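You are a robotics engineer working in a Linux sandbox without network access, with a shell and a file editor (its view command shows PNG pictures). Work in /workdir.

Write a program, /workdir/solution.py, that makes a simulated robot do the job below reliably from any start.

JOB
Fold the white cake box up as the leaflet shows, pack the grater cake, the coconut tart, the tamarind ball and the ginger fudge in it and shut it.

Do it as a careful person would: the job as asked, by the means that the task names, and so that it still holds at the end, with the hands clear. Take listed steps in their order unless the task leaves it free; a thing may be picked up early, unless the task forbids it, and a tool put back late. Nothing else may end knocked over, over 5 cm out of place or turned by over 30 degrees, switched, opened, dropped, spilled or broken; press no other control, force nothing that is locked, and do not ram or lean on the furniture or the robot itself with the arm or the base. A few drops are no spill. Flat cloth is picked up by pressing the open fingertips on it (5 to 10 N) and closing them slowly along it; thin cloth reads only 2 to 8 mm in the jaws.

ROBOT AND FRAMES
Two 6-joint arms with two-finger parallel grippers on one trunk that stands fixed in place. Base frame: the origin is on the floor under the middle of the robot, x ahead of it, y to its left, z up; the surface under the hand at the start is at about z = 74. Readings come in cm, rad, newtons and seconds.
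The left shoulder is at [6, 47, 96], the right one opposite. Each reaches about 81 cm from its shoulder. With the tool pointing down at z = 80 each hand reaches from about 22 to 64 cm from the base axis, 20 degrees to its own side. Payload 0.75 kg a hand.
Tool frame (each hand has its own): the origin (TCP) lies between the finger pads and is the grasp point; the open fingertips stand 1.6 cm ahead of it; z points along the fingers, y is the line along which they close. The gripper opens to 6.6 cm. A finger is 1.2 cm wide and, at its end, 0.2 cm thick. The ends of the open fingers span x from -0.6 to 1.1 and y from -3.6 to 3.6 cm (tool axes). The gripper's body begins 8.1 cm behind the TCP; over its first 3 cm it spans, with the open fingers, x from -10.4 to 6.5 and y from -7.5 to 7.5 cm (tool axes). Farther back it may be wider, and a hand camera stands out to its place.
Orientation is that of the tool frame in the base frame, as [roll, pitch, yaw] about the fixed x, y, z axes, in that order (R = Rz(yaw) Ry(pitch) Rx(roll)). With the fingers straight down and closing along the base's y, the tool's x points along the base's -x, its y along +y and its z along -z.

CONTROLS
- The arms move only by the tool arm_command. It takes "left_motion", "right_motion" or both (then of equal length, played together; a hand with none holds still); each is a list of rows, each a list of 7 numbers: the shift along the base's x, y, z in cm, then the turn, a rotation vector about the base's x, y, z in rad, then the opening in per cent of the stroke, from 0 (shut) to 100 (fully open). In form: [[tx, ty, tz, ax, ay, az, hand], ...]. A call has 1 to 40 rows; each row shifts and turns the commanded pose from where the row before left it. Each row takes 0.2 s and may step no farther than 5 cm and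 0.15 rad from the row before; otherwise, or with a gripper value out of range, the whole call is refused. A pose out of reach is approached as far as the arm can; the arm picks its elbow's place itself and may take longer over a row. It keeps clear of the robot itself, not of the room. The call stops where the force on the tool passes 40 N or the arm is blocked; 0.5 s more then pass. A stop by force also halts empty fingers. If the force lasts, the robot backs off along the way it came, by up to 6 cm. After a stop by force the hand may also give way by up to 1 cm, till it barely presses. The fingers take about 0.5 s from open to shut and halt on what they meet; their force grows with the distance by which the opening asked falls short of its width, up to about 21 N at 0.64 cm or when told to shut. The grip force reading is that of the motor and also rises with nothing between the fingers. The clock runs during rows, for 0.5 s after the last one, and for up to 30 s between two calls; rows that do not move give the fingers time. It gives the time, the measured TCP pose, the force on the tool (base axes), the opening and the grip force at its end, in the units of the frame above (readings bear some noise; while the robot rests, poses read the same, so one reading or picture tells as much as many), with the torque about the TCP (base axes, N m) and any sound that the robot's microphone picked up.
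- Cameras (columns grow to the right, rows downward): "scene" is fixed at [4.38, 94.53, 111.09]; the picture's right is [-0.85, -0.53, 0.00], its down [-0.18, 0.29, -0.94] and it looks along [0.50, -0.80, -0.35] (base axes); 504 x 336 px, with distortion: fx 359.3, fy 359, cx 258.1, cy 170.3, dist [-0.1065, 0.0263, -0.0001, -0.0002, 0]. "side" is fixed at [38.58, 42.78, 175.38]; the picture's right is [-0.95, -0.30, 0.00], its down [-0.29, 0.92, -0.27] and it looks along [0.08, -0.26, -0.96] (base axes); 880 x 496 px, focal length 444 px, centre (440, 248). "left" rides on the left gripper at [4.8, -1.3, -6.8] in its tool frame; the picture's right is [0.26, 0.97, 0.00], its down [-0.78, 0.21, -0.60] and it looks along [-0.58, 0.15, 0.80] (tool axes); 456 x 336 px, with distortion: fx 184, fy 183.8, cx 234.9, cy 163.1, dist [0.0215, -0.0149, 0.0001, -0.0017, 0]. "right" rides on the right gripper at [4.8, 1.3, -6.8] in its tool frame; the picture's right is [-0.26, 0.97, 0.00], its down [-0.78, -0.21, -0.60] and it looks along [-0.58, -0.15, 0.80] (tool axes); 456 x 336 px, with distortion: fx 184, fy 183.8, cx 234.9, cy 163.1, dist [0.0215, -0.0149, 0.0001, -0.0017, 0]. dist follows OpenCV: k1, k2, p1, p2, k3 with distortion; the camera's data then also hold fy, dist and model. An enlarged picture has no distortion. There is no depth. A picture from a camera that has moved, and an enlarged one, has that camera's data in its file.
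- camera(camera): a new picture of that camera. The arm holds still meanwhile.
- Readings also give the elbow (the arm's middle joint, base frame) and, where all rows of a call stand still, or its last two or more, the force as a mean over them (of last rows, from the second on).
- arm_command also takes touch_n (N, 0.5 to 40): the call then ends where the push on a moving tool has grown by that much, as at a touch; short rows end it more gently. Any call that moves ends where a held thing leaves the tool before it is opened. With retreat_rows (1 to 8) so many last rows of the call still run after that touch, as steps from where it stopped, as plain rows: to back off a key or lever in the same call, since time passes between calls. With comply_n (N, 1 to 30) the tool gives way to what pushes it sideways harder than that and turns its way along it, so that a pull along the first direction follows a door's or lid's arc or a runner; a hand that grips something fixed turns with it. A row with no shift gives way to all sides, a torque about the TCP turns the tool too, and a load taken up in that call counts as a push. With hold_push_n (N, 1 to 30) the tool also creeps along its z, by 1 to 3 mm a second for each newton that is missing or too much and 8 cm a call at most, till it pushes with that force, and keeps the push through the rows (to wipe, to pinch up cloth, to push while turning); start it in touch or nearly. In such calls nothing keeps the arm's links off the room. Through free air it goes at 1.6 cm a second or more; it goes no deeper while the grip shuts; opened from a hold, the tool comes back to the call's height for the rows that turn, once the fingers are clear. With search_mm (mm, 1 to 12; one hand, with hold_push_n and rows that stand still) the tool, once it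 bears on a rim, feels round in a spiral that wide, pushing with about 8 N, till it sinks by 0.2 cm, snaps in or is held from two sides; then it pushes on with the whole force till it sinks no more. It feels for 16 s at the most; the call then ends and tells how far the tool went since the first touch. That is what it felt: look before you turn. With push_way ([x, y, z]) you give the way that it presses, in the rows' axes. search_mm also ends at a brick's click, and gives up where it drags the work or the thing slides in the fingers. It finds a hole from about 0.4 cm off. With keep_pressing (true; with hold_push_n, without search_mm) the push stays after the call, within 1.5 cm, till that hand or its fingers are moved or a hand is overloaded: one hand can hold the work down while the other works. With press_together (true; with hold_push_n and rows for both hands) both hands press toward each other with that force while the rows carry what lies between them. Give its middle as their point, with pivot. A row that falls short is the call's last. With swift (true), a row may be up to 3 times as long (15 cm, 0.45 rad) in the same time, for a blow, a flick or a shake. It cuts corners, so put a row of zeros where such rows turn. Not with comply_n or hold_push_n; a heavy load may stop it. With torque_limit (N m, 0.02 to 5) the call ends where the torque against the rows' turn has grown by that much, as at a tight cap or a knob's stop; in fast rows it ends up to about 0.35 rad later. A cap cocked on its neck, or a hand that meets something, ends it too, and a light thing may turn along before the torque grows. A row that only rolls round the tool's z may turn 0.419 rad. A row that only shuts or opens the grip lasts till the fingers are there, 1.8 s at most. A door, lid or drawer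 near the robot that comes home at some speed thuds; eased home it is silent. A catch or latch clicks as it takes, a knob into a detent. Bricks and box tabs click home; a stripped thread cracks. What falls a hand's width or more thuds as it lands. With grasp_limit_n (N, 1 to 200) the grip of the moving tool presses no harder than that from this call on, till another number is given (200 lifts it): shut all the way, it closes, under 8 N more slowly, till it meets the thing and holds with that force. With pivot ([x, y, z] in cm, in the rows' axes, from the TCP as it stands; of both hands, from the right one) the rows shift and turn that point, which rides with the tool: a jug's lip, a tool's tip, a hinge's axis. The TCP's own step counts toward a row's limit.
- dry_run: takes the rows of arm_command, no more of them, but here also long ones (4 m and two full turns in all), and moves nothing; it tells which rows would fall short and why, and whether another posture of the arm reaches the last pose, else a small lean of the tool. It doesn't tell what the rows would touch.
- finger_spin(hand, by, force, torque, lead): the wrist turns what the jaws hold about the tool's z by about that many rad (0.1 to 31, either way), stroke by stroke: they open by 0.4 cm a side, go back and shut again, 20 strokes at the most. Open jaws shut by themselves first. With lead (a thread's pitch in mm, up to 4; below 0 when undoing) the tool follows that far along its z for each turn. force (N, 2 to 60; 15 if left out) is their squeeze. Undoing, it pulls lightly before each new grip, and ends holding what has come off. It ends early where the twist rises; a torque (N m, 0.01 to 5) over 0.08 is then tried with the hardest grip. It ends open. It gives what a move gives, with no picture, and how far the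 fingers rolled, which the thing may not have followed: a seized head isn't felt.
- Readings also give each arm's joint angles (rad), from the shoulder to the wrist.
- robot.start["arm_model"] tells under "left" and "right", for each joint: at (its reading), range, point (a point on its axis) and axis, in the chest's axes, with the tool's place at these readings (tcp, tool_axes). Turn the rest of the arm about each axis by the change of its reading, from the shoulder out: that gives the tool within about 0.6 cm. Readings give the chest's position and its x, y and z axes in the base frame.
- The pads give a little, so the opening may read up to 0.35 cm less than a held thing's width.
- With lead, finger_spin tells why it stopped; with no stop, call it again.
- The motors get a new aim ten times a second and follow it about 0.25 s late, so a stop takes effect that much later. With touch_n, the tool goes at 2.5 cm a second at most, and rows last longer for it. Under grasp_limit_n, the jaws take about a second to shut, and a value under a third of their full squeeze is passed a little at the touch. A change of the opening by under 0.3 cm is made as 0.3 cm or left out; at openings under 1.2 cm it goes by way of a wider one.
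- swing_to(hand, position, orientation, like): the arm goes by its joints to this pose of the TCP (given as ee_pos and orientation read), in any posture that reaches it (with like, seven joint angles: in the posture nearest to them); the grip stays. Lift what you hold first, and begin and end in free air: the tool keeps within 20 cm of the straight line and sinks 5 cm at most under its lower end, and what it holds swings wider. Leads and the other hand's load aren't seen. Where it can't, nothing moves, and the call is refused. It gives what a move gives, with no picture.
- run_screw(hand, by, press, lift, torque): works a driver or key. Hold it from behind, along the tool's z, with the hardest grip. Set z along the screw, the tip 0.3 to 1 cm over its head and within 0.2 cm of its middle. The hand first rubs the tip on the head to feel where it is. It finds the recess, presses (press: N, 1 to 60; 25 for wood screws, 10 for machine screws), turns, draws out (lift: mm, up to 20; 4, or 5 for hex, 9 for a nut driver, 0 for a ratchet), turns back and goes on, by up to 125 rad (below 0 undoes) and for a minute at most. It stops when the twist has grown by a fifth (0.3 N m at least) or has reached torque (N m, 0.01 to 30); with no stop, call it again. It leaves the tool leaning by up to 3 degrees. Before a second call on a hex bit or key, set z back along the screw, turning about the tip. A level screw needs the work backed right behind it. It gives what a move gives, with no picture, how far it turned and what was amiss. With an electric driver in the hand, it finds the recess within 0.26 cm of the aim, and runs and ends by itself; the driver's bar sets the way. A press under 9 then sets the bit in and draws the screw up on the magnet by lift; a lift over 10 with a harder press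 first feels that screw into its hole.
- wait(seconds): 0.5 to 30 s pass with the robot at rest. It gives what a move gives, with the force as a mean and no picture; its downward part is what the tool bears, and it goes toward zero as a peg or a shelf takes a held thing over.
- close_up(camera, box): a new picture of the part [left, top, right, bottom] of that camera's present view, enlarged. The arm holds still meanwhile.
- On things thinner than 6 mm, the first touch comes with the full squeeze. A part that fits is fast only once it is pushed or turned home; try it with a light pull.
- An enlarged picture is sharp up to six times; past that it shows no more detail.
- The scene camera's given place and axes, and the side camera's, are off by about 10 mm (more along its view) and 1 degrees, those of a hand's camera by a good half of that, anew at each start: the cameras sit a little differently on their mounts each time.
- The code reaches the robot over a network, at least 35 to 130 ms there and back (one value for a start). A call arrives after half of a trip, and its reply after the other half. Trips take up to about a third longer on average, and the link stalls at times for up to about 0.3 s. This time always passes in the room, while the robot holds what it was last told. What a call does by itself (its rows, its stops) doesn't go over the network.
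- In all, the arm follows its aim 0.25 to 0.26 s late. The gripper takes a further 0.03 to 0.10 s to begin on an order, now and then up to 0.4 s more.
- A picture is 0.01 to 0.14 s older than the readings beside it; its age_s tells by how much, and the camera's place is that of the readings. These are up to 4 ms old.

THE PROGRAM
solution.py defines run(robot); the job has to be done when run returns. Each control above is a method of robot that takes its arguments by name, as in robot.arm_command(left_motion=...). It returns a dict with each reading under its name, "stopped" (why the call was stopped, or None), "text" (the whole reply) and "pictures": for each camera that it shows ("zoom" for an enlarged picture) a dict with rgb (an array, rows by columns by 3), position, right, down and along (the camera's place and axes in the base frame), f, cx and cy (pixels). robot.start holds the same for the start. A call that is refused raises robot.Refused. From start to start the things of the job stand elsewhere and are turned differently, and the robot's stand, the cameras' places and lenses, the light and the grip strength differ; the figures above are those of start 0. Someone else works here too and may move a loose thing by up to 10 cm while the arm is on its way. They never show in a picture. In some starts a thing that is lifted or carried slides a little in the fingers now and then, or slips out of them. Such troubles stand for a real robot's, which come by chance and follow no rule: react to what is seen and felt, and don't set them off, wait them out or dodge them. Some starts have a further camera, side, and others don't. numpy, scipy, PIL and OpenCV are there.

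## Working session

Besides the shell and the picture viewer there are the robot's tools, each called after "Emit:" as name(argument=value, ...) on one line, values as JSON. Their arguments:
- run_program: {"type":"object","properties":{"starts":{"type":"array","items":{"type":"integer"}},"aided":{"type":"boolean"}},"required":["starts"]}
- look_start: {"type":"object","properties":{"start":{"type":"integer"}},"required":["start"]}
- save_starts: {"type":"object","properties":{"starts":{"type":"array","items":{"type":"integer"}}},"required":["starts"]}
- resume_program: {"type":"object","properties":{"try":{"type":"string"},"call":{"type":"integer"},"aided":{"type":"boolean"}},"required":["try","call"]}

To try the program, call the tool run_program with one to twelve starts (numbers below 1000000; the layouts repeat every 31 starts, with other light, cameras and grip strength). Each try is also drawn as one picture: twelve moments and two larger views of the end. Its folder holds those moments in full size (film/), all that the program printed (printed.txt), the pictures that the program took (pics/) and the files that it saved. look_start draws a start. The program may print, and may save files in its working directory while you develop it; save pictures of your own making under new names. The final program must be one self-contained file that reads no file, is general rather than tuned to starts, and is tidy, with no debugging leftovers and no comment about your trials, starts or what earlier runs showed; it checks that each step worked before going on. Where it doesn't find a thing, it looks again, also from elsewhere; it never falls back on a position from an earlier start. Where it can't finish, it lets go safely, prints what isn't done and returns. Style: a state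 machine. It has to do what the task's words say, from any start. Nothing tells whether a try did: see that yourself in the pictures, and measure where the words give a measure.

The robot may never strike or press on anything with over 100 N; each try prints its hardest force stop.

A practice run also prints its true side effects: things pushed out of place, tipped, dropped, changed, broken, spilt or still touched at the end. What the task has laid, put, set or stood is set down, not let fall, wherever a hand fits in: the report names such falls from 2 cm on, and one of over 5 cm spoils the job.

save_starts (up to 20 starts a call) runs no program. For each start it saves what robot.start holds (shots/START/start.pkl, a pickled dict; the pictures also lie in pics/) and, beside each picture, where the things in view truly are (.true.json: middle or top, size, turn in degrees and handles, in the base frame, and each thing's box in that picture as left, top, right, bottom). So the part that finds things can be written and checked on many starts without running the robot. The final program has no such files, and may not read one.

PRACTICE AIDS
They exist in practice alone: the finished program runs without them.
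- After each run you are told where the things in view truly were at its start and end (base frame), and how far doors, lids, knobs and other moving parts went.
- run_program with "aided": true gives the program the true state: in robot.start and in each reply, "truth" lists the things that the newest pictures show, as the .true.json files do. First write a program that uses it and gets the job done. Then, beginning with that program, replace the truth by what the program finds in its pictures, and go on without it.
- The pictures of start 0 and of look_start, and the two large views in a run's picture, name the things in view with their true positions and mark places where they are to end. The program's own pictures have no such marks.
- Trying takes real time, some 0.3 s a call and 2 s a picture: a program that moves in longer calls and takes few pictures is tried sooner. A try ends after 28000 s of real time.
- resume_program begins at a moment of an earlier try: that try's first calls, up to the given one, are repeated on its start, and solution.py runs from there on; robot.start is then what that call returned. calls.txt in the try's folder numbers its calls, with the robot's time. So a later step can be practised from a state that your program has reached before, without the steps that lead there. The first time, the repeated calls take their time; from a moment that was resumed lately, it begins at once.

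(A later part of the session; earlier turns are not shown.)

View /workdir/view/a.png

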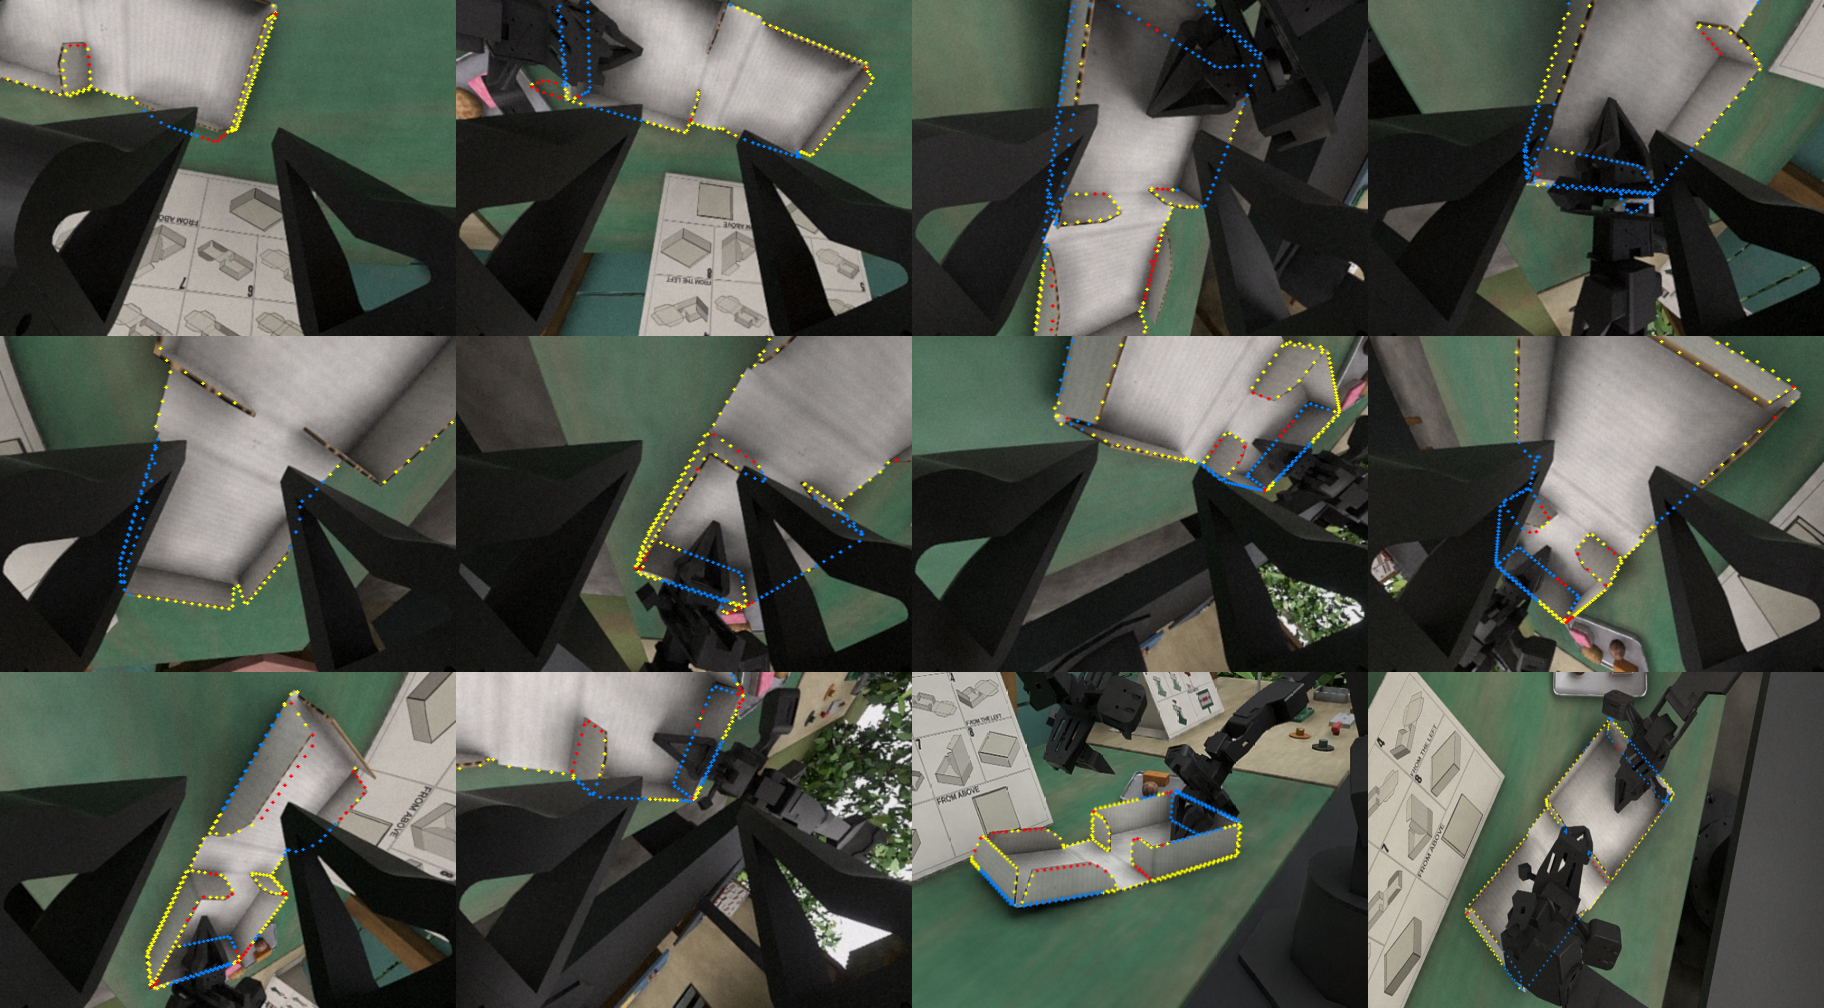

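```bash
cd /workdir; ls; wc src/*.py exp/ops2.py exp/dbg.py; cat mk.sh; cat src/core.py
```

```text
__pycache__
exp
mk.sh
pics
runs
shots
solution.py
src
start0
tools
view
   68   438  3362 src/box.py
  240  1495 11131 src/core.py
    5    18   150 src/room.py
  332  2212 18023 src/sight.py
  353  1410 26982 exp/ops2.py
   51   227  3163 exp/dbg.py
 1049  5800 62811 total
#!/bin/bash
cd /workdir && cat src/core.py src/box.py exp/model0.py exp/dbg.py exp/ops2.py "$@" > solution.py && python3 -m py_compile solution.py
import numpy as np
import cv2
from scipy.linalg import block_diag
from scipy.spatial.transform import Rotation

TABLE = 74.0
UP = np.array([0., 0., 1.])
STROKE = 6.6
TIP = 1.6
FLIP = np.diag([-1., -1., 1.])


# ---------------------------------------------------------------- geometry

def unit(v):
    v = np.asarray(v, float)
    return v / np.linalg.norm(v)


def spin(v):
    """Rotation matrix of a rotation vector."""
    return cv2.Rodrigues(np.asarray(v, float))[0]


def rotvec(R):
    return Rotation.from_matrix(R).as_rotvec()


def yawed(degrees):
    return spin([0, 0, np.radians(degrees)])


def frame(z, y):
    """Tool axes with the fingers along z that close along y."""
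    z = unit(z)
    y = unit(y - z * (z @ y))
    return np.array([np.cross(y, z), y, z]).T


# ---------------------------------------------------------------- arms

class Kinematics:
    """Closed-form model of one arm, used to choose postures that keep off the joints' ends."""
    JOINTS = [0, 1, 3, 4, 5, 6]
    FRICTION = np.array([.003, .0175, .009, .004, .005, .004])
    HULL = np.array([[0, 7.5, -8.1], [0, -7.5, -8.1], [0, 7.5, -11], [0, -7.5, -11], [-10.4, 2, -8.1],
                     [-10.4, -2, -8.1], [6.5, 2.5, -6.5], [6.5, -2.5, -6.5], [0, 0, -20]])

    def __init__(self, model, chest, room):
        self.room, self.errors = room, np.zeros(6)
        self.at = np.array(model['at'])[self.JOINTS]
        self.low, self.high = np.array(model['range'])[self.JOINTS].T
        self.axes = np.array([unit(a) for a in np.array(model['axis'])[self.JOINTS]])
        self.points = np.array(model['point'])[self.JOINTS] + chest
        self.shoulder, elbow, wrist = self.points[[1, 2, 4]]
        u, _, v = np.linalg.svd(np.array(model['tool_axes']).T)
        self.tool = u @ v
        self.offset = self.tool.T @ (np.array(model['tcp']) + chest - wrist)
        self.upper, self.fore = np.linalg.norm(elbow - self.shoulder), np.linalg.norm(wrist - elbow)
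        self.zero = self.arm_angles(wrist)
        self.wrist_axes = frame(self.axes[3], self.axes[4])
        self.straight = self.tool.T @ spin(self.axes[4] * self.at[4]) @ self.wrist_axes

    def arm_angles(self, wrist):
        d = wrist - self.shoulder
        n, a, b = np.linalg.norm(d), self.upper, self.fore
        lift = np.arccos(np.clip((a * a + n * n - b * b) / (2 * a * n), -1, 1))
        bend = np.arccos(np.clip((a * a + b * b - n * n) / (2 * a * b), -1, 1))
        return np.array([np.arctan2(d[1], d[0]) * self.axes[0, 2], -np.arcsin(d[2] / n) - lift, -bend])

    def chain(self, q):
        """Axis and point of each joint at the angles q, and the turn and shift of the last link."""
        R, origin, joints = np.eye(3), np.zeros(3), []
        for axis, point, angle in zip(self.axes, self.points, q - self.at):
            joints.append((R @ axis, R @ point + origin))
            R = R @ spin(axis * angle)
            origin = joints[-1][1] - R @ point
        return joints, R, origin

    def orientation(self, q):
        return self.chain(q)[1] @ self.tool

    def displaced(self, q, change, p, R):
        """Where a pose that rides on the hand goes when the joints change from q."""
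        (_, A, a), (_, B, b) = self.chain(q), self.chain(q + change)
        return B @ A.T @ (p - a) + b, B @ A.T @ R

    def command(self, q, p, R, sense):
        """The pose to ask for so that the tool truly rests at (p, R), given the joints' errors and friction."""
        lever = np.linalg.norm((p - R @ self.offset - self.shoulder)[:2]) / 45
        return self.displaced(q, self.FRICTION * [1, lever, 1, 1, 1, 1] * sense - self.errors, p, R)

    def postures(self, p, R, near):
        """Both wrist solutions for a pose, the one nearer to the joints `near` first."""
        d = self.arm_angles(p - R @ self.offset) - self.zero
        A = spin(self.axes[0] * d[0]) @ spin(self.axes[1] * d[1]) @ spin(self.axes[2] * d[2])
        M = self.wrist_axes.T @ A.T @ R @ self.straight
        a, b, c = np.arctan2(M[1, 2], M[0, 2]), np.arccos(np.clip(M[2, 2], -1, 1)), np.arctan2(M[2, 1], -M[2, 0])
        found = []
        for w in ((a, b, c), (a + np.pi, -b, c + np.pi)):
            q = np.r_[self.at[:3] + d, self.at[3] + w[0], w[1], self.at[5] + w[2]]
            q[[3, 5]] += 2 * np.pi * np.round((near - q)[[3, 5]] / (2 * np.pi))
            found.append(q)
        return sorted(found, key=lambda q: np.abs(q - near).sum())

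    def margin(self, q, p, R):
        """Room (about rad) to the joints' ends, the wrist's dead point and what stands around."""
        q, stretch = q - self.errors, self.upper + self.fore - np.linalg.norm(p - R @ self.offset - self.shoulder)
        return min((q - self.low).min(), (self.high - q).min(), stretch / 3, abs(q[4]) - .12,
                   self.room.clearance(p + self.HULL @ R.T) / 8)

    def follow(self, q, way):
        """Joints at the end of straight moves through the poses, and the least margin on the way."""
        worst = np.inf
        for (p, R, *_), (P, Q, *_) in zip([way[0]] + way[:-1], way):
            turn = rotvec(Q @ R.T)
            n = int(max(np.linalg.norm(P - p) / 5, np.linalg.norm(turn) / .2)) + 1
            for k in range(1, n + 1):
                pose = p + (P - p) * k / n, spin(turn * k / n) @ R
                q = self.postures(*pose, q)[0]
                worst = min(worst, self.margin(q, *pose))
        return q, worst

    def best(self, ways):
        """Of {key: (way, cost)}, the one with most room: (score, key, first joints)."""
        found = []
        for key, (way, cost) in ways.items():
            q = max(self.postures(*way[0][:2], np.zeros(6)), key=lambda q: q[4])
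            found.append((min(self.follow(q, way)[1], .25) - cost, key, q))
        return max(found, key=lambda f: f[0])


class Hand:
    """One arm: its readings, the opening last asked of it and the way in which each joint last moved."""

    def __init__(self, rig, name, start):
        self.rig, self.name = rig, name
        self.kin = Kinematics(start['arm_model'][name], np.array(start['chest position']), rig.room)
        self.opening, self.sense = min(STROKE, self.width), np.zeros(6)

    @property
    def pose(self):
        """Where the tool truly is."""
        p, angles = (np.array(self.rig.now[self.name + key], float) for key in ('_ee_pos', '_orientation'))
        return self.kin.displaced(self.joints, self.kin.errors, p, Rotation.from_euler('xyz', angles).as_matrix())

    p = property(lambda self: self.pose[0])
    R = property(lambda self: self.pose[1])
    joints = property(lambda self: np.array(self.rig.now[self.name + '_joint angles'])[Kinematics.JOINTS])
    q = property(lambda self: self.joints + self.kin.errors)
    tip = property(lambda self: self.p + TIP * self.R[:, 2])
    width = property(lambda self: self.rig.now[self.name + '_width'])
    force = property(lambda self: np.array(self.rig.now[self.name + '_ft_force']))

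    def poses(self, way, step):
        """Short steps from here through waypoints (position, orientation, opening[, least rows]); None keeps a value."""
        p, R, w = self.p, self.R, self.opening
        yield p, R, w
        for P, Q, W, *least in way:
            P, Q, W = (p if P is None else P), (R if Q is None else Q), (w if W is None else W)
            turn = rotvec(Q @ R.T)
            n = int(max(np.ceil(np.linalg.norm(P - p) / step), np.ceil(np.linalg.norm(turn) / .13), 1, *least))
            for k in np.arange(1, n + 1) / n:
                yield p + (P - p) * k, spin(turn * k) @ R, w + (W - w) * k
            p, R, w = P, Q, W

    def rows(self, way, step):
        """Rows for a way, each ahead of the wanted pose by what the joints' friction takes."""
        rows, q, last = [], self.q, None
        for p, R, w in self.poses(way, step):
            q, before = self.kin.postures(p, R, q)[0], q
            if last:
                self.sense = np.clip(self.sense + (q - before) / .0015, -1, 1)
            aim = self.kin.command(q, p, R, self.sense)
            if last:
                shift, turn = aim[0] - last[0], rotvec(aim[1] @ last[1].T)
                n = int(max(np.linalg.norm(shift) / 4.9, np.linalg.norm(turn) / .149)) + 1
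                rows += [[float(x) for x in (*shift / n, *turn / n, np.clip(w / STROKE * 100, 0, 100))]] * n
            last, self.opening = aim, w
        return rows

    def move(self, way, **options):
        return self.rig.move({self: way}, **options)

    def shift(self, d, opening=None, rows=1, **options):
        return self.move([(self.p + d, None, opening, rows)], **options)

    def grip(self, opening, rows=4, **options):
        return self.move([(None, None, opening, rows)], **options)

    def press(self, force, rows=8, way=-UP, **options):
        return self.move([(None, None, None, rows)], hold_push_n=force, push_way=[float(x) for x in way], **options)

    def reach(self, p, R, opening=None, within=.2):
        """Go to a pose through free air, and trim till the reading agrees."""
        for _ in range(3):
            if np.linalg.norm(p - self.p) < within and np.linalg.norm(rotvec(R @ self.R.T)) < within / 6:
                break
            if not self.move([(p, R, opening, 2)]):
                return False
        return True

    def fly(self, p, R, opening, q, height):
        """Rise to a height over the table, cross to above p with the wrist turning toward the joints q, and sink."""
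        start, q0 = self.p, self.q
        a, b = (np.r_[x[:2], max(x[2], TABLE + height)] for x in (start, p))
        n = int(np.abs(q - q0).max() / .5) + 1
        way = [(a, self.R, None)] if a[2] > start[2] + .5 else []
        way += [(a + (b - a) * k / n, self.kin.orientation(q0 + (q - q0) * k / n), opening) for k in range(1, n)]
        return self.move(way + [(b, R, opening), (p, R, opening)], step=3.5)


class Rig:
    """The robot with its latest readings."""

    def __init__(self, robot, start):
        self.robot, self.now, self.room = robot, dict(robot.start), Room()
        self.left, self.right = Hand(self, 'left', start), Hand(self, 'right', start)

    def call(self, control, **arguments):
        reply = getattr(self.robot, control)(**arguments)
        self.now.update(reply)
        return reply

    def move(self, ways, step=2., **options):
        """Play the hands' ways together; False if the call was stopped or fell short."""
        rows = {hand: hand.rows(way, step) for hand, way in ways.items()}
        before = {hand: hand.q for hand in ways}
        n = max(map(len, rows.values()))
        for own in rows.values():
            own += [[0.] * 6 + own[-1][6:]] * (n - len(own))
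        for k in range(0, n, 40):
            reply = self.call('arm_command', **{h.name + '_motion': r[k:k + 40] for h, r in rows.items()}, **options)
            done = not reply['stopped'] and 'out of reach' not in reply['text']
            if not done:
                break
        if not done or 'hold_push_n' in options:
            for hand, q in before.items():
                hand.sense = np.clip(hand.sense + (hand.q - q) / .003, -1, 1) * done
        return done
```

```bash
cd /workdir; cat src/box.py src/room.py src/sight.py
```

```text
# ---------------------------------------------------------------- the box

CARD = .3


def mirrored(half):
    return half + [(-x, y) for x, y in half[::-1]]


def blank():
    """The flat blank, cm: name -> (parent, point on the crease, way out from it, outline). Y runs toward the lid."""
    panels = {
        'base': (None, (0, 0), (0, 1), mirrored([(8.15, -8.65), (8.15, 8.65)])),
        'front wall': ('base', (0, -8.65), (0, -1), mirrored([(8.25, -13.56), (8.25, -8.65)])),
        'wall top': ('front wall', (0, -13.56), (0, -1), mirrored([(7.85, -14.24), (7.85, -13.56)])),
        'inner wall': ('wall top', (0, -14.24), (0, -1), mirrored([(7.55, -18.87), (7.55, -14.24)])),
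        'back wall': ('base', (0, 8.65), (0, 1), mirrored([(8.12, 8.65), (8.12, 13.59)])),
        'lid': ('back wall', (0, 13.59), (0, 1), mirrored([(7.72, 13.59), (7.72, 29.86)])),
        'lid flap': ('lid', (0, 29.86), (0, 1), mirrored([(7.25, 29.86), (6.05, 33.83)]))}
    for side, s in (('left ', -1), ('right ', 1)):
        for name, parent, crease, out, outline in (
                ('side', 'base', (8.15, 0), (1, 0), [(8.15, -8.35), (13.05, -8.35), (13.05, 8.35), (8.15, 8.35)]),
                ('front ear', side + 'side', (8.15, -8.33), (0, -1),
                 [(8.44, -14.27), (11.8, -14.27), (12.8, -12.3), (12.8, -8.33), (8.44, -8.33)]),
                ('back ear', side + 'side', (8.15, 8.33), (0, 1),
                 [(8.44, 8.33), (12.8, 8.33), (12.8, 11.94), (11.8, 13.92), (8.44, 13.92)]),
                ('lid wing', 'lid', (7.66, 0), (1, 0), [(7.66, 14.2), (9.3, 14.85), (10.15, 15.8), (10.9, 17.1),
                                                        (11.76, 18.66), (11.76, 27.5), (7.66, 29.05)])):
            panels[side + name] = (parent, (s * crease[0], crease[1]), (s * out[0], out[1]),
                                   [(s * x, y) for x, y in outline[::s]])
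    return panels


PANELS = blank()


class Box:
    """Where the box stands (middle of the base's underside, axes) and how far each crease is folded, in degrees."""

    def __init__(self, origin, axes, folds=()):
        self.origin, self.axes = np.array(origin, float), axes
        self.folds = {**dict.fromkeys(PANELS, 0.), **dict(folds)}

    yaw = property(lambda self: np.degrees(np.arctan2(self.axes[1, 0], self.axes[0, 0])))

    def folded(self, **folds):
        return Box(self.origin, self.axes, {**self.folds, **{k.replace('_', ' '): v for k, v in folds.items()}})

    def placement(self, name):
        """Turn and shift that take a panel from the flat blank to where it is."""
        parent, crease, out, _ = PANELS[name]
        if parent is None:
            return self.axes, self.origin
        R, t = self.placement(parent)
        turn, crease = spin(np.radians(self.folds[name]) * np.array([out[1], -out[0], 0.])), np.r_[crease, CARD / 2]
        return R @ turn, t + R @ (crease - turn @ crease)

    def at(self, x, y, z=0., on='base'):
        R, t = self.placement(on)
        return t + R @ [x, y, z]

    def crease(self, name, along=0.):
        """A point under a crease, and axes in which the unfolded panel lies toward -x."""
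        parent, (x, y), (u, v), _ = PANELS[name]
        R, t = self.placement(parent)
        return t + R @ [x + along * abs(v), y + along * abs(u), 0], R @ np.array([[-u, v, 0], [-v, -u, 0], [0, 0, 1.]])


class Room:
    def clearance(self, points):
        return min(points[:, 2].min() - TABLE, np.maximum(points[:, 0] - 19, points[:, 2] - 86).min())


# ---------------------------------------------------------------- sight

NAMES = list(PANELS)
PIVOT = np.array([40., 15., TABLE])


def sides_of(outline):
    """Corners, side vectors and outward normals of a convex outline."""
    a = np.array(outline, float)
    d = np.roll(a, -1, 0) - a
    n = np.c_[d[:, 1], -d[:, 0]] / np.linalg.norm(d, axis=1)[:, None]
    return a, d, n * np.sign(((a - a.mean(0)) * n).sum(1))[:, None]


class Outline:
    """Points along the panels' borders, each with its panel and the panel joined to it there (-1 at a cut edge)."""

    def __init__(self, step=.9):
        self.lines = np.zeros((len(NAMES), 8, 3))
        self.lines[..., 2] = -9
        points, normals, panels = [], [], []
        for k, name in enumerate(NAMES):
            a, d, n = sides_of(PANELS[name][3])
            self.lines[k, :len(a)] = np.c_[n, -(a * n).sum(1)]
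            for corner, side, normal in zip(a, d, n):
                count = int(np.linalg.norm(side) / step)
                points += [corner + side * (i + .5) / count for i in range(count)]
                normals += [normal] * count
                panels += [k] * count
        self.points, self.normals, self.panel = np.array(points), np.array(normals), np.array(panels)
        beyond = np.c_[self.points + .08 * self.normals, np.ones(len(points))]
        inside = np.einsum('pij,nj->npi', self.lines, beyond).max(2) < 0
        parent = np.array([NAMES.index(PANELS[n][0] or n) for n in NAMES])
        inside &= (parent == self.panel[:, None]) | (np.arange(len(NAMES)) == parent[self.panel][:, None])
        self.joined = np.where(inside.any(1), inside.argmax(1), -1)

    def seen(self, box, eye):
        """The edges that show from a point: places, directions out of their face, panels, and if a cut rim shows."""
        R, t = map(np.array, zip(*(box.placement(name) for name in NAMES)))
        local = np.einsum('pji,pj->pi', R, eye - t)
        upper, k = local[:, 2] > CARD / 2, self.panel
        flat = np.c_[self.points, CARD * upper[k]]
        points = np.einsum('nij,nj->ni', R[k], flat) + t[k]
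        ray = local[k] - flat
        cut = self.joined < 0
        keep = (cut | (upper[self.joined] != upper[k])) & (np.abs(ray[:, 2]) > .1 * np.linalg.norm(ray, axis=1))
        there = np.einsum('pji,npj->npi', R, points[:, None] - t)
        part = (CARD / 2 - there[..., 2]) / (local[:, 2] - there[..., 2] + 1e-9)
        hit = there + part[..., None] * (local - there)
        hit[..., 2] = 1
        hidden = (np.einsum('pij,npj->npi', self.lines, hit).max(2) < .05) & (part > 0) & (part < 1)
        others = np.arange(len(NAMES))
        keep &= ~(hidden & (others != k[:, None]) & (others != self.joined[:, None])).any(1)
        out = np.einsum('nij,nj->ni', R[k][..., :2], self.normals)
        along = np.cross(R[k][..., 2], out)
        rim = cut & ((ray[:, :2] * self.normals).sum(1) > 0)
        return points[keep], out[keep], along[keep], k[keep], rim[keep]


OUTLINE = Outline()


class View:
    """A picture without distortion, its maps of light, greenness and card, and its camera."""

    def __init__(self, name, picture, joints=None):
        self.name, self.joints, rgb = name, joints, np.asarray(picture['rgb'], np.uint8)
        self.size = np.array(rgb.shape[1::-1])
        self.f, self.centre = np.array([picture['f'], picture.get('fy', picture['f'])]), np.array([picture['cx'], picture['cy']])
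        self.given = np.array([picture[k] for k in ('right', 'down', 'along')]).T, np.array(picture['position'], float)
        self.axes, self.eye = self.given
        if 'dist' in picture:
            K = np.r_[np.c_[np.diag(self.f), self.centre], [[0, 0, 1]]]
            rgb = cv2.undistort(rgb, K, np.array(picture['dist'], float))
        rgb = cv2.GaussianBlur(rgb.astype(np.float32), (0, 0), .7) + 4
        least = rgb.min(2)
        white = np.median(rgb[(least >= np.percentile(least, 94)) & (least <= np.percentile(least, 98))], axis=0)
        self.colour = np.log(rgb / white)
        light, green = self.colour.mean(2), self.colour[..., 1] - self.colour[..., 0]
        dark = cv2.morphologyEx(np.uint8(self.colour.max(2) < -1.15), cv2.MORPH_OPEN, np.ones((4, 4)))
        self.known = 1 - cv2.dilate(dark, np.ones((5, 5))).astype(np.float32)
        self.card = np.clip((.2 - green) / .1, 0, 1) * np.clip((light + 1.4) / .4, 0, 1)
        self.maps = np.dstack([light, green, self.card, self.known]).astype(np.float32)
        self.contrast = ((2 * self.card - 1) * self.known).astype(np.float32)

    def project(self, points):
        local = (points - self.eye) @ self.axes
        return local[..., :2] / np.maximum(local[..., 2:], .1) * self.f + self.centre

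    def on_plane(self, pixels, z):
        rays = np.c_[(np.atleast_2d(pixels) - self.centre) / self.f, np.ones(np.size(pixels) // 2)] @ self.axes.T
        return self.eye + rays * ((z - self.eye[2]) / rays[:, 2:])

    def sample(self, maps, pixels):
        return cv2.remap(maps, pixels.astype(np.float32), None, cv2.INTER_LINEAR)

    def edges(self, box, reach):
        points, out, along, panel, rim = OUTLINE.seen(box, self.eye)
        pixels = self.project(points)
        keep = ((points - self.eye) @ self.axes[:, 2] > 3) & (pixels > 2).all(1) & (pixels < self.size - 3).all(1)
        return Edges(self, reach, *(x[keep] for x in (points, out, along, panel, rim))) if keep.any() else None

    def evidence(self, box):
        """How much the picture speaks for the box's edges, how many of them it shows and how many it should."""
        edges = self.edges(box, 2)
        if not edges:
            return np.zeros(3)
        known, like = edges.known[:, 2], (edges.like * [.6, 1, 1, 1, .6]).max(1)
        odds = np.where(edges.rim, .25 + 2.2 * like, .6 + 1.8 * like) * (.2 + .8 * edges.card[:, 1:4].max(1))
        return np.array([np.log(odds[known]).sum(), (like[known] > .25).sum(), known.sum()])

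    def cover(self, box):
        mask = np.zeros(self.size[::-1], np.uint8)
        for name, (*_, outline) in PANELS.items():
            R, t = box.placement(name)
            corners = np.c_[outline, np.full(len(outline), CARD)] @ R.T + t
            if ((corners - self.eye) @ self.axes[:, 2]).min() > 1:
                cv2.fillConvexPoly(mask, self.project(corners).round().astype(np.int32), 1)
        return mask

    def silhouette(self, box):
        """Points just inside and just outside the box's silhouette, with +1 and -1."""
        points, out = (x[::2] for x in OUTLINE.seen(box, self.eye)[:2])
        border = self.sample(self.cover(box), self.project(points + 1.2 * out)[None])[0] == 0 if len(points) else []
        points, out = points[border], out[border]
        return np.r_[points - out, points + 1.2 * out], np.repeat([1., -1.], len(points))


class Edges:
    """The picture along short lines across the model's visible edges."""

    def __init__(self, view, reach, points, out, along, panel, rim):
        pixels, depth = view.project(points), (points - view.eye) @ view.axes[:, 2]
        tangent = view.project(points + .02 * along) - pixels
        tangent /= np.linalg.norm(tangent, axis=1)[:, None] + 1e-9
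        normal = tangent[:, ::-1] * [1, -1]
        normal *= np.sign(((view.project(points + .02 * out) - pixels) * normal).sum(1))[:, None]
        pull = np.c_[normal * view.f, -(normal * (pixels - view.centre)).sum(1)] / depth[:, None] @ view.axes.T
        self.pixels, self.panel, self.rim = pixels, panel, rim
        self.wrench, self.scale = np.c_[pull, np.cross(points - PIVOT, pull)], np.linalg.norm(pull, axis=1)
        line = pixels[:, None] + np.arange(-reach - 2, reach + 3)[:, None] * normal[:, None]
        light, green, card, known = np.mean([view.sample(view.maps, line + s * tangent[:, None]) for s in (-2, 0, 2)], 0).T
        fall, rise = light[1:-3] - light[3:-1], np.maximum(green[3:-1] - green[1:-3], 0)
        self.step = np.hypot(np.where(rim, np.maximum(fall, 0), fall), 2 * rise).T
        self.known, self.card = np.minimum(known[:-4], known[4:]).T > .9, card[:-4].T
        self.like = self.step ** 2 / (self.step ** 2 + .15 ** 2) * np.where(fall + rise > 0, 1, .6).T * self.card * self.known

    def peaks(self):
        """Strength and exact place of the edges met along each line."""
        before, here, after = self.step[:, :-2], self.step[:, 1:-1], self.step[:, 2:]
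        offset = np.clip(.5 * (before - after) / np.minimum(before + after - 2 * here, -1e-6), -.5, .5)
        n = here.shape[1] // 2
        return self.like[:, 1:-1] * ((here >= before) & (here > after)), np.arange(-n, n + 1) + offset


def twists(axes, point, slide=False):
    """Rows (shift at the pivot, turn) for turning about the columns of axes, after those for sliding along them."""
    axes = axes.T
    turns = np.c_[np.cross(axes, PIVOT - point), axes]
    return np.r_[np.c_[axes, 0 * axes], turns] if slide else turns


class Tracker:
    """Least-squares estimate, with its covariance, of the box and of the errors of cameras and joints."""
    CAMERA = {'scene': 0, 'side': 6, 'left': 12, 'right': 18}
    ARM = {'left': 24, 'right': 30}
    POSE, FOLD, SIZE = 36, 41, 41 + len(NAMES)
    WEIGHT = .25

    def __init__(self, arms):
        self.arms, self.errors, self.box = arms, np.zeros(self.POSE), None
        fixed, mount, joints = [1.] * 3 + [.016] * 3, [.45] * 3 + [.008] * 3, [.02, .012, .014, .04, .03, .03]
        self.P = np.diag(np.square(2 * fixed + 2 * mount + 2 * joints + [0.] * (self.SIZE - self.POSE)))

    def loosen(self, index, sigma, anew):
        if anew:
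            self.P[index], self.P[:, index] = 0, 0
        self.P[index, index] += np.square(sigma)

    def expect(self, box=None, slide=.3, turn=1., lift=0., bend=1., folds=()):
        """Tell how far the box may be from where it is thought to be; folds: name -> (angle, doubt), in degrees."""
        box = box or self.box
        if not lift:
            box = Box(np.r_[box.origin[:2], TABLE], yawed(box.yaw), box.folds)
        self.box = Box(box.origin, box.axes, {**box.folds, **{name: angle for name, (angle, _) in dict(folds).items()}})
        tilt = max(lift / 12, .006)
        self.loosen(self.POSE + np.array([0, 1, 5]), [slide, slide, np.radians(turn)], False)
        self.loosen(self.POSE + np.array([2, 3, 4]), [max(lift, .03), tilt, tilt], True)
        self.loosen(np.arange(self.FOLD + 1, self.SIZE), np.radians(bend), False)
        for name, (_, doubt) in dict(folds).items():
            self.loosen(self.FOLD + NAMES.index(name), np.radians(doubt), True)

    def doubt(self, name):
        k = self.FOLD + NAMES.index(name)
        return np.degrees(np.sqrt(self.P[k, k]))

    def aim(self, view, errors=None, own=0):
        """Put a view's camera where it truly is."""
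        errors = self.errors if errors is None else errors
        axes, eye = view.given
        if view.name in self.ARM:
            eye, axes = self.arms[view.name].displaced(view.joints, errors[self.ARM[view.name]:][:6], eye, axes)
        error = errors[self.CAMERA[view.name]:][:6] + own
        view.eye, view.axes = eye + axes @ error[:3], axes @ spin(error[3:])
        return view

    def state(self, x, views):
        """The box for the corrections x; the views' cameras are set to match."""
        for k, view in enumerate(views):
            self.aim(view, self.errors + x[:self.POSE], x[self.SIZE + 6 * k:][:6])
        folds = {name: self.box.folds[name] + np.degrees(x[self.FOLD + k]) for k, name in enumerate(NAMES) if k}
        return Box(self.box.origin + x[self.POSE:][:3], spin(x[self.POSE + 3:][:3]) @ self.box.axes, folds)

    def measure(self, x, views, reach):
        """Edge candidates of all views, and how each correction moves the model's edges across them."""
        box, moves = self.state(x, views), np.zeros((len(NAMES), len(x), 6))
        moves[0, self.POSE:][:6] = twists(np.eye(3), box.origin, True)
        for k, name in list(enumerate(NAMES))[1:]:
            point, axes = box.crease(name)
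            moves[k] = moves[NAMES.index(PANELS[name][0])]
            moves[k, self.FOLD + k] = twists(axes[:, 1:2], point + axes[:, 2] * CARD / 2)
        found = []
        for k, view in enumerate(views):
            edges, camera = view.edges(box, reach), np.zeros((len(x), 6))
            if edges:
                camera[self.CAMERA[view.name]:][:6] = camera[self.SIZE + 6 * k:][:6] = twists(view.axes, view.eye, True)
                if view.name in self.ARM:
                    joints = self.arms[view.name].chain(view.joints)[0]
                    camera[self.ARM[view.name]:][:6] = [twists(axis[:, None], point)[0] for axis, point in joints]
                J = np.einsum('ndk,nk->nd', (moves - camera)[edges.panel], edges.wrench)
                found.append((J, *edges.peaks(), np.hypot(.7, .06 * edges.scale)))
        return [np.concatenate(part) for part in zip(*found)] if found else None

    def anneal(self, x, views, information, window, stages):
        """Draw the model onto the nearest edges through ever narrower windows."""
        H = information
        for reach, widths in stages:
            measured = self.measure(x, views, reach)
            if not measured:
                break
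            J, strength, place, least = measured
            spread, step = np.sqrt(((J @ window) * J).sum(1)), np.zeros(len(x))
            for width in widths:
                s = np.clip(width * spread, least, reach / 2.5)
                near = strength ** 2 * np.exp(-.5 * ((place - (J @ step)[:, None]) / s[:, None]) ** 2)
                total = near.sum(1) + 1e-9
                weight = self.WEIGHT * total / (total + .15) / s ** 2
                H = information + J.T @ (J * weight[:, None])
                step = np.linalg.solve(H, J.T @ (weight * (near * place).sum(1) / total) - information @ x)
            x = x + step
        return x, H

    def scan(self, x, views, k, sigma):
        """Try one crease at all likely angles."""
        angle, x = np.radians(self.box.folds[NAMES[k - self.FOLD]]), x.copy()
        tries = np.arange(max(-3 * sigma, -.15 - angle), min(3 * sigma, 3. - angle), .06)
        scores = []
        for x[k] in tries:
            box = self.state(x, views)
            scores.append(self.WEIGHT * sum(view.evidence(box)[0] for view in views) - .5 * (x[k] / sigma) ** 2)
        x[k] = tries[np.argmax(scores)]
        return x

    def fit(self, views, start=None):
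        """Corrections, their information, the evidence for them and the share of edges found."""
        own = [([.1] * 3 + [.004] * 3) if view.name in self.ARM else ([.05] * 3 + [.0005] * 3) for view in views]
        prior = block_diag(self.P, np.diag(np.square(own).ravel())) + 1e-9 * np.eye(self.SIZE + 6 * len(views))
        x, window = np.zeros(len(prior)), prior.copy()
        if start is not None:
            pose = self.POSE + np.array([0, 1, 5])
            x[pose] = start
            prior[pose, pose] += np.square(start)
        information, sigma = np.linalg.inv(prior), np.sqrt(np.diag(prior))
        wide = [k for k in range(self.FOLD + 1, self.SIZE) if sigma[k] > .1]
        for _ in range(2):
            x, _ = self.anneal(x, views, information, window, ((36, (1.2, 1.2, 1, .8, .6)), (18, (.5, .4, .3, .2, .15))))
            if not wide:
                break
            for k in wide:
                x = self.scan(x, views, k, sigma[k])
                window[k], window[:, k], window[k, k] = 0, 0, .04 ** 2
        x, H = self.anneal(x, views, information, window, ((8, (.2, .15, .1, .05)), (6, (0, 0, 0))))
        box = self.state(x, views)
        score, found, seen = np.sum([view.evidence(box) for view in views], 0)
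        return score, found / (seen + 10), x, H

    def accept(self, views, x, H):
        self.box, self.errors = self.state(x, views), self.errors + x[:self.POSE]
        self.P = np.linalg.inv(H)[:self.SIZE, :self.SIZE]
        for name, k in self.ARM.items():
            self.arms[name].errors = self.errors[k:k + 6]

    def search(self, views, box, radius, turn, step=1.):
        """The shift and turn on the table at which the box's silhouette best parts card from table, and its score."""
        steps = np.arange(-radius, radius + .1, step)
        shifts = np.stack(np.meshgrid(steps, steps, 0.), -1).reshape(-1, 1, 3)
        turns = np.radians(np.arange(-turn, turn + .1, 3 * step))
        score = np.zeros((len(turns), len(shifts)))
        for view in views:
            points, signs = self.aim(view).silhouette(box)
            for k, angle in enumerate(turns if len(points) else ()):
                placed = (points - box.origin) @ spin(UP * angle).T + box.origin + shifts
                score[k] += view.sample(view.contrast, view.project(placed)) @ signs
        k, n = np.unravel_index(score.argmax(), score.shape)
        return score[k, n], np.r_[shifts[n, 0, :2], turns[k]]

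    def update(self, views):
        """Fit the pictures, searching wider if the box is not where it was thought; False if it is not found."""
        best = self.fit(views)
        if best[1] < .8:
            start = self.search(views, self.box, 12, 30)[1]
            best = max(best, self.fit(views, start), key=lambda result: result[0])
        self.share = best[1]
        if best[1] > .55:
            self.accept(views, *best[2:])
        return best[1] > .55

    def find_blank(self, views):
        """Find the flat blank anywhere on the table."""
        guesses = []
        for yaw in range(0, 360, 60):
            box = Box([46, 25, TABLE], yawed(yaw))
            score, (x, y, turn) = self.search(views, box, 26, 30, 2)
            guesses.append((score, Box(box.origin + [x, y, 0], yawed(yaw + np.degrees(turn)))))
        self.expect(box, 1.5, 4, bend=0)
        fits = []
        for _, self.box in sorted(guesses, key=lambda guess: -guess[0])[:4]:
            fits.append((self.fit(views)[0], self.box))
        self.box = max(fits, key=lambda fit: fit[0])[1]
        return self.update(views)
```

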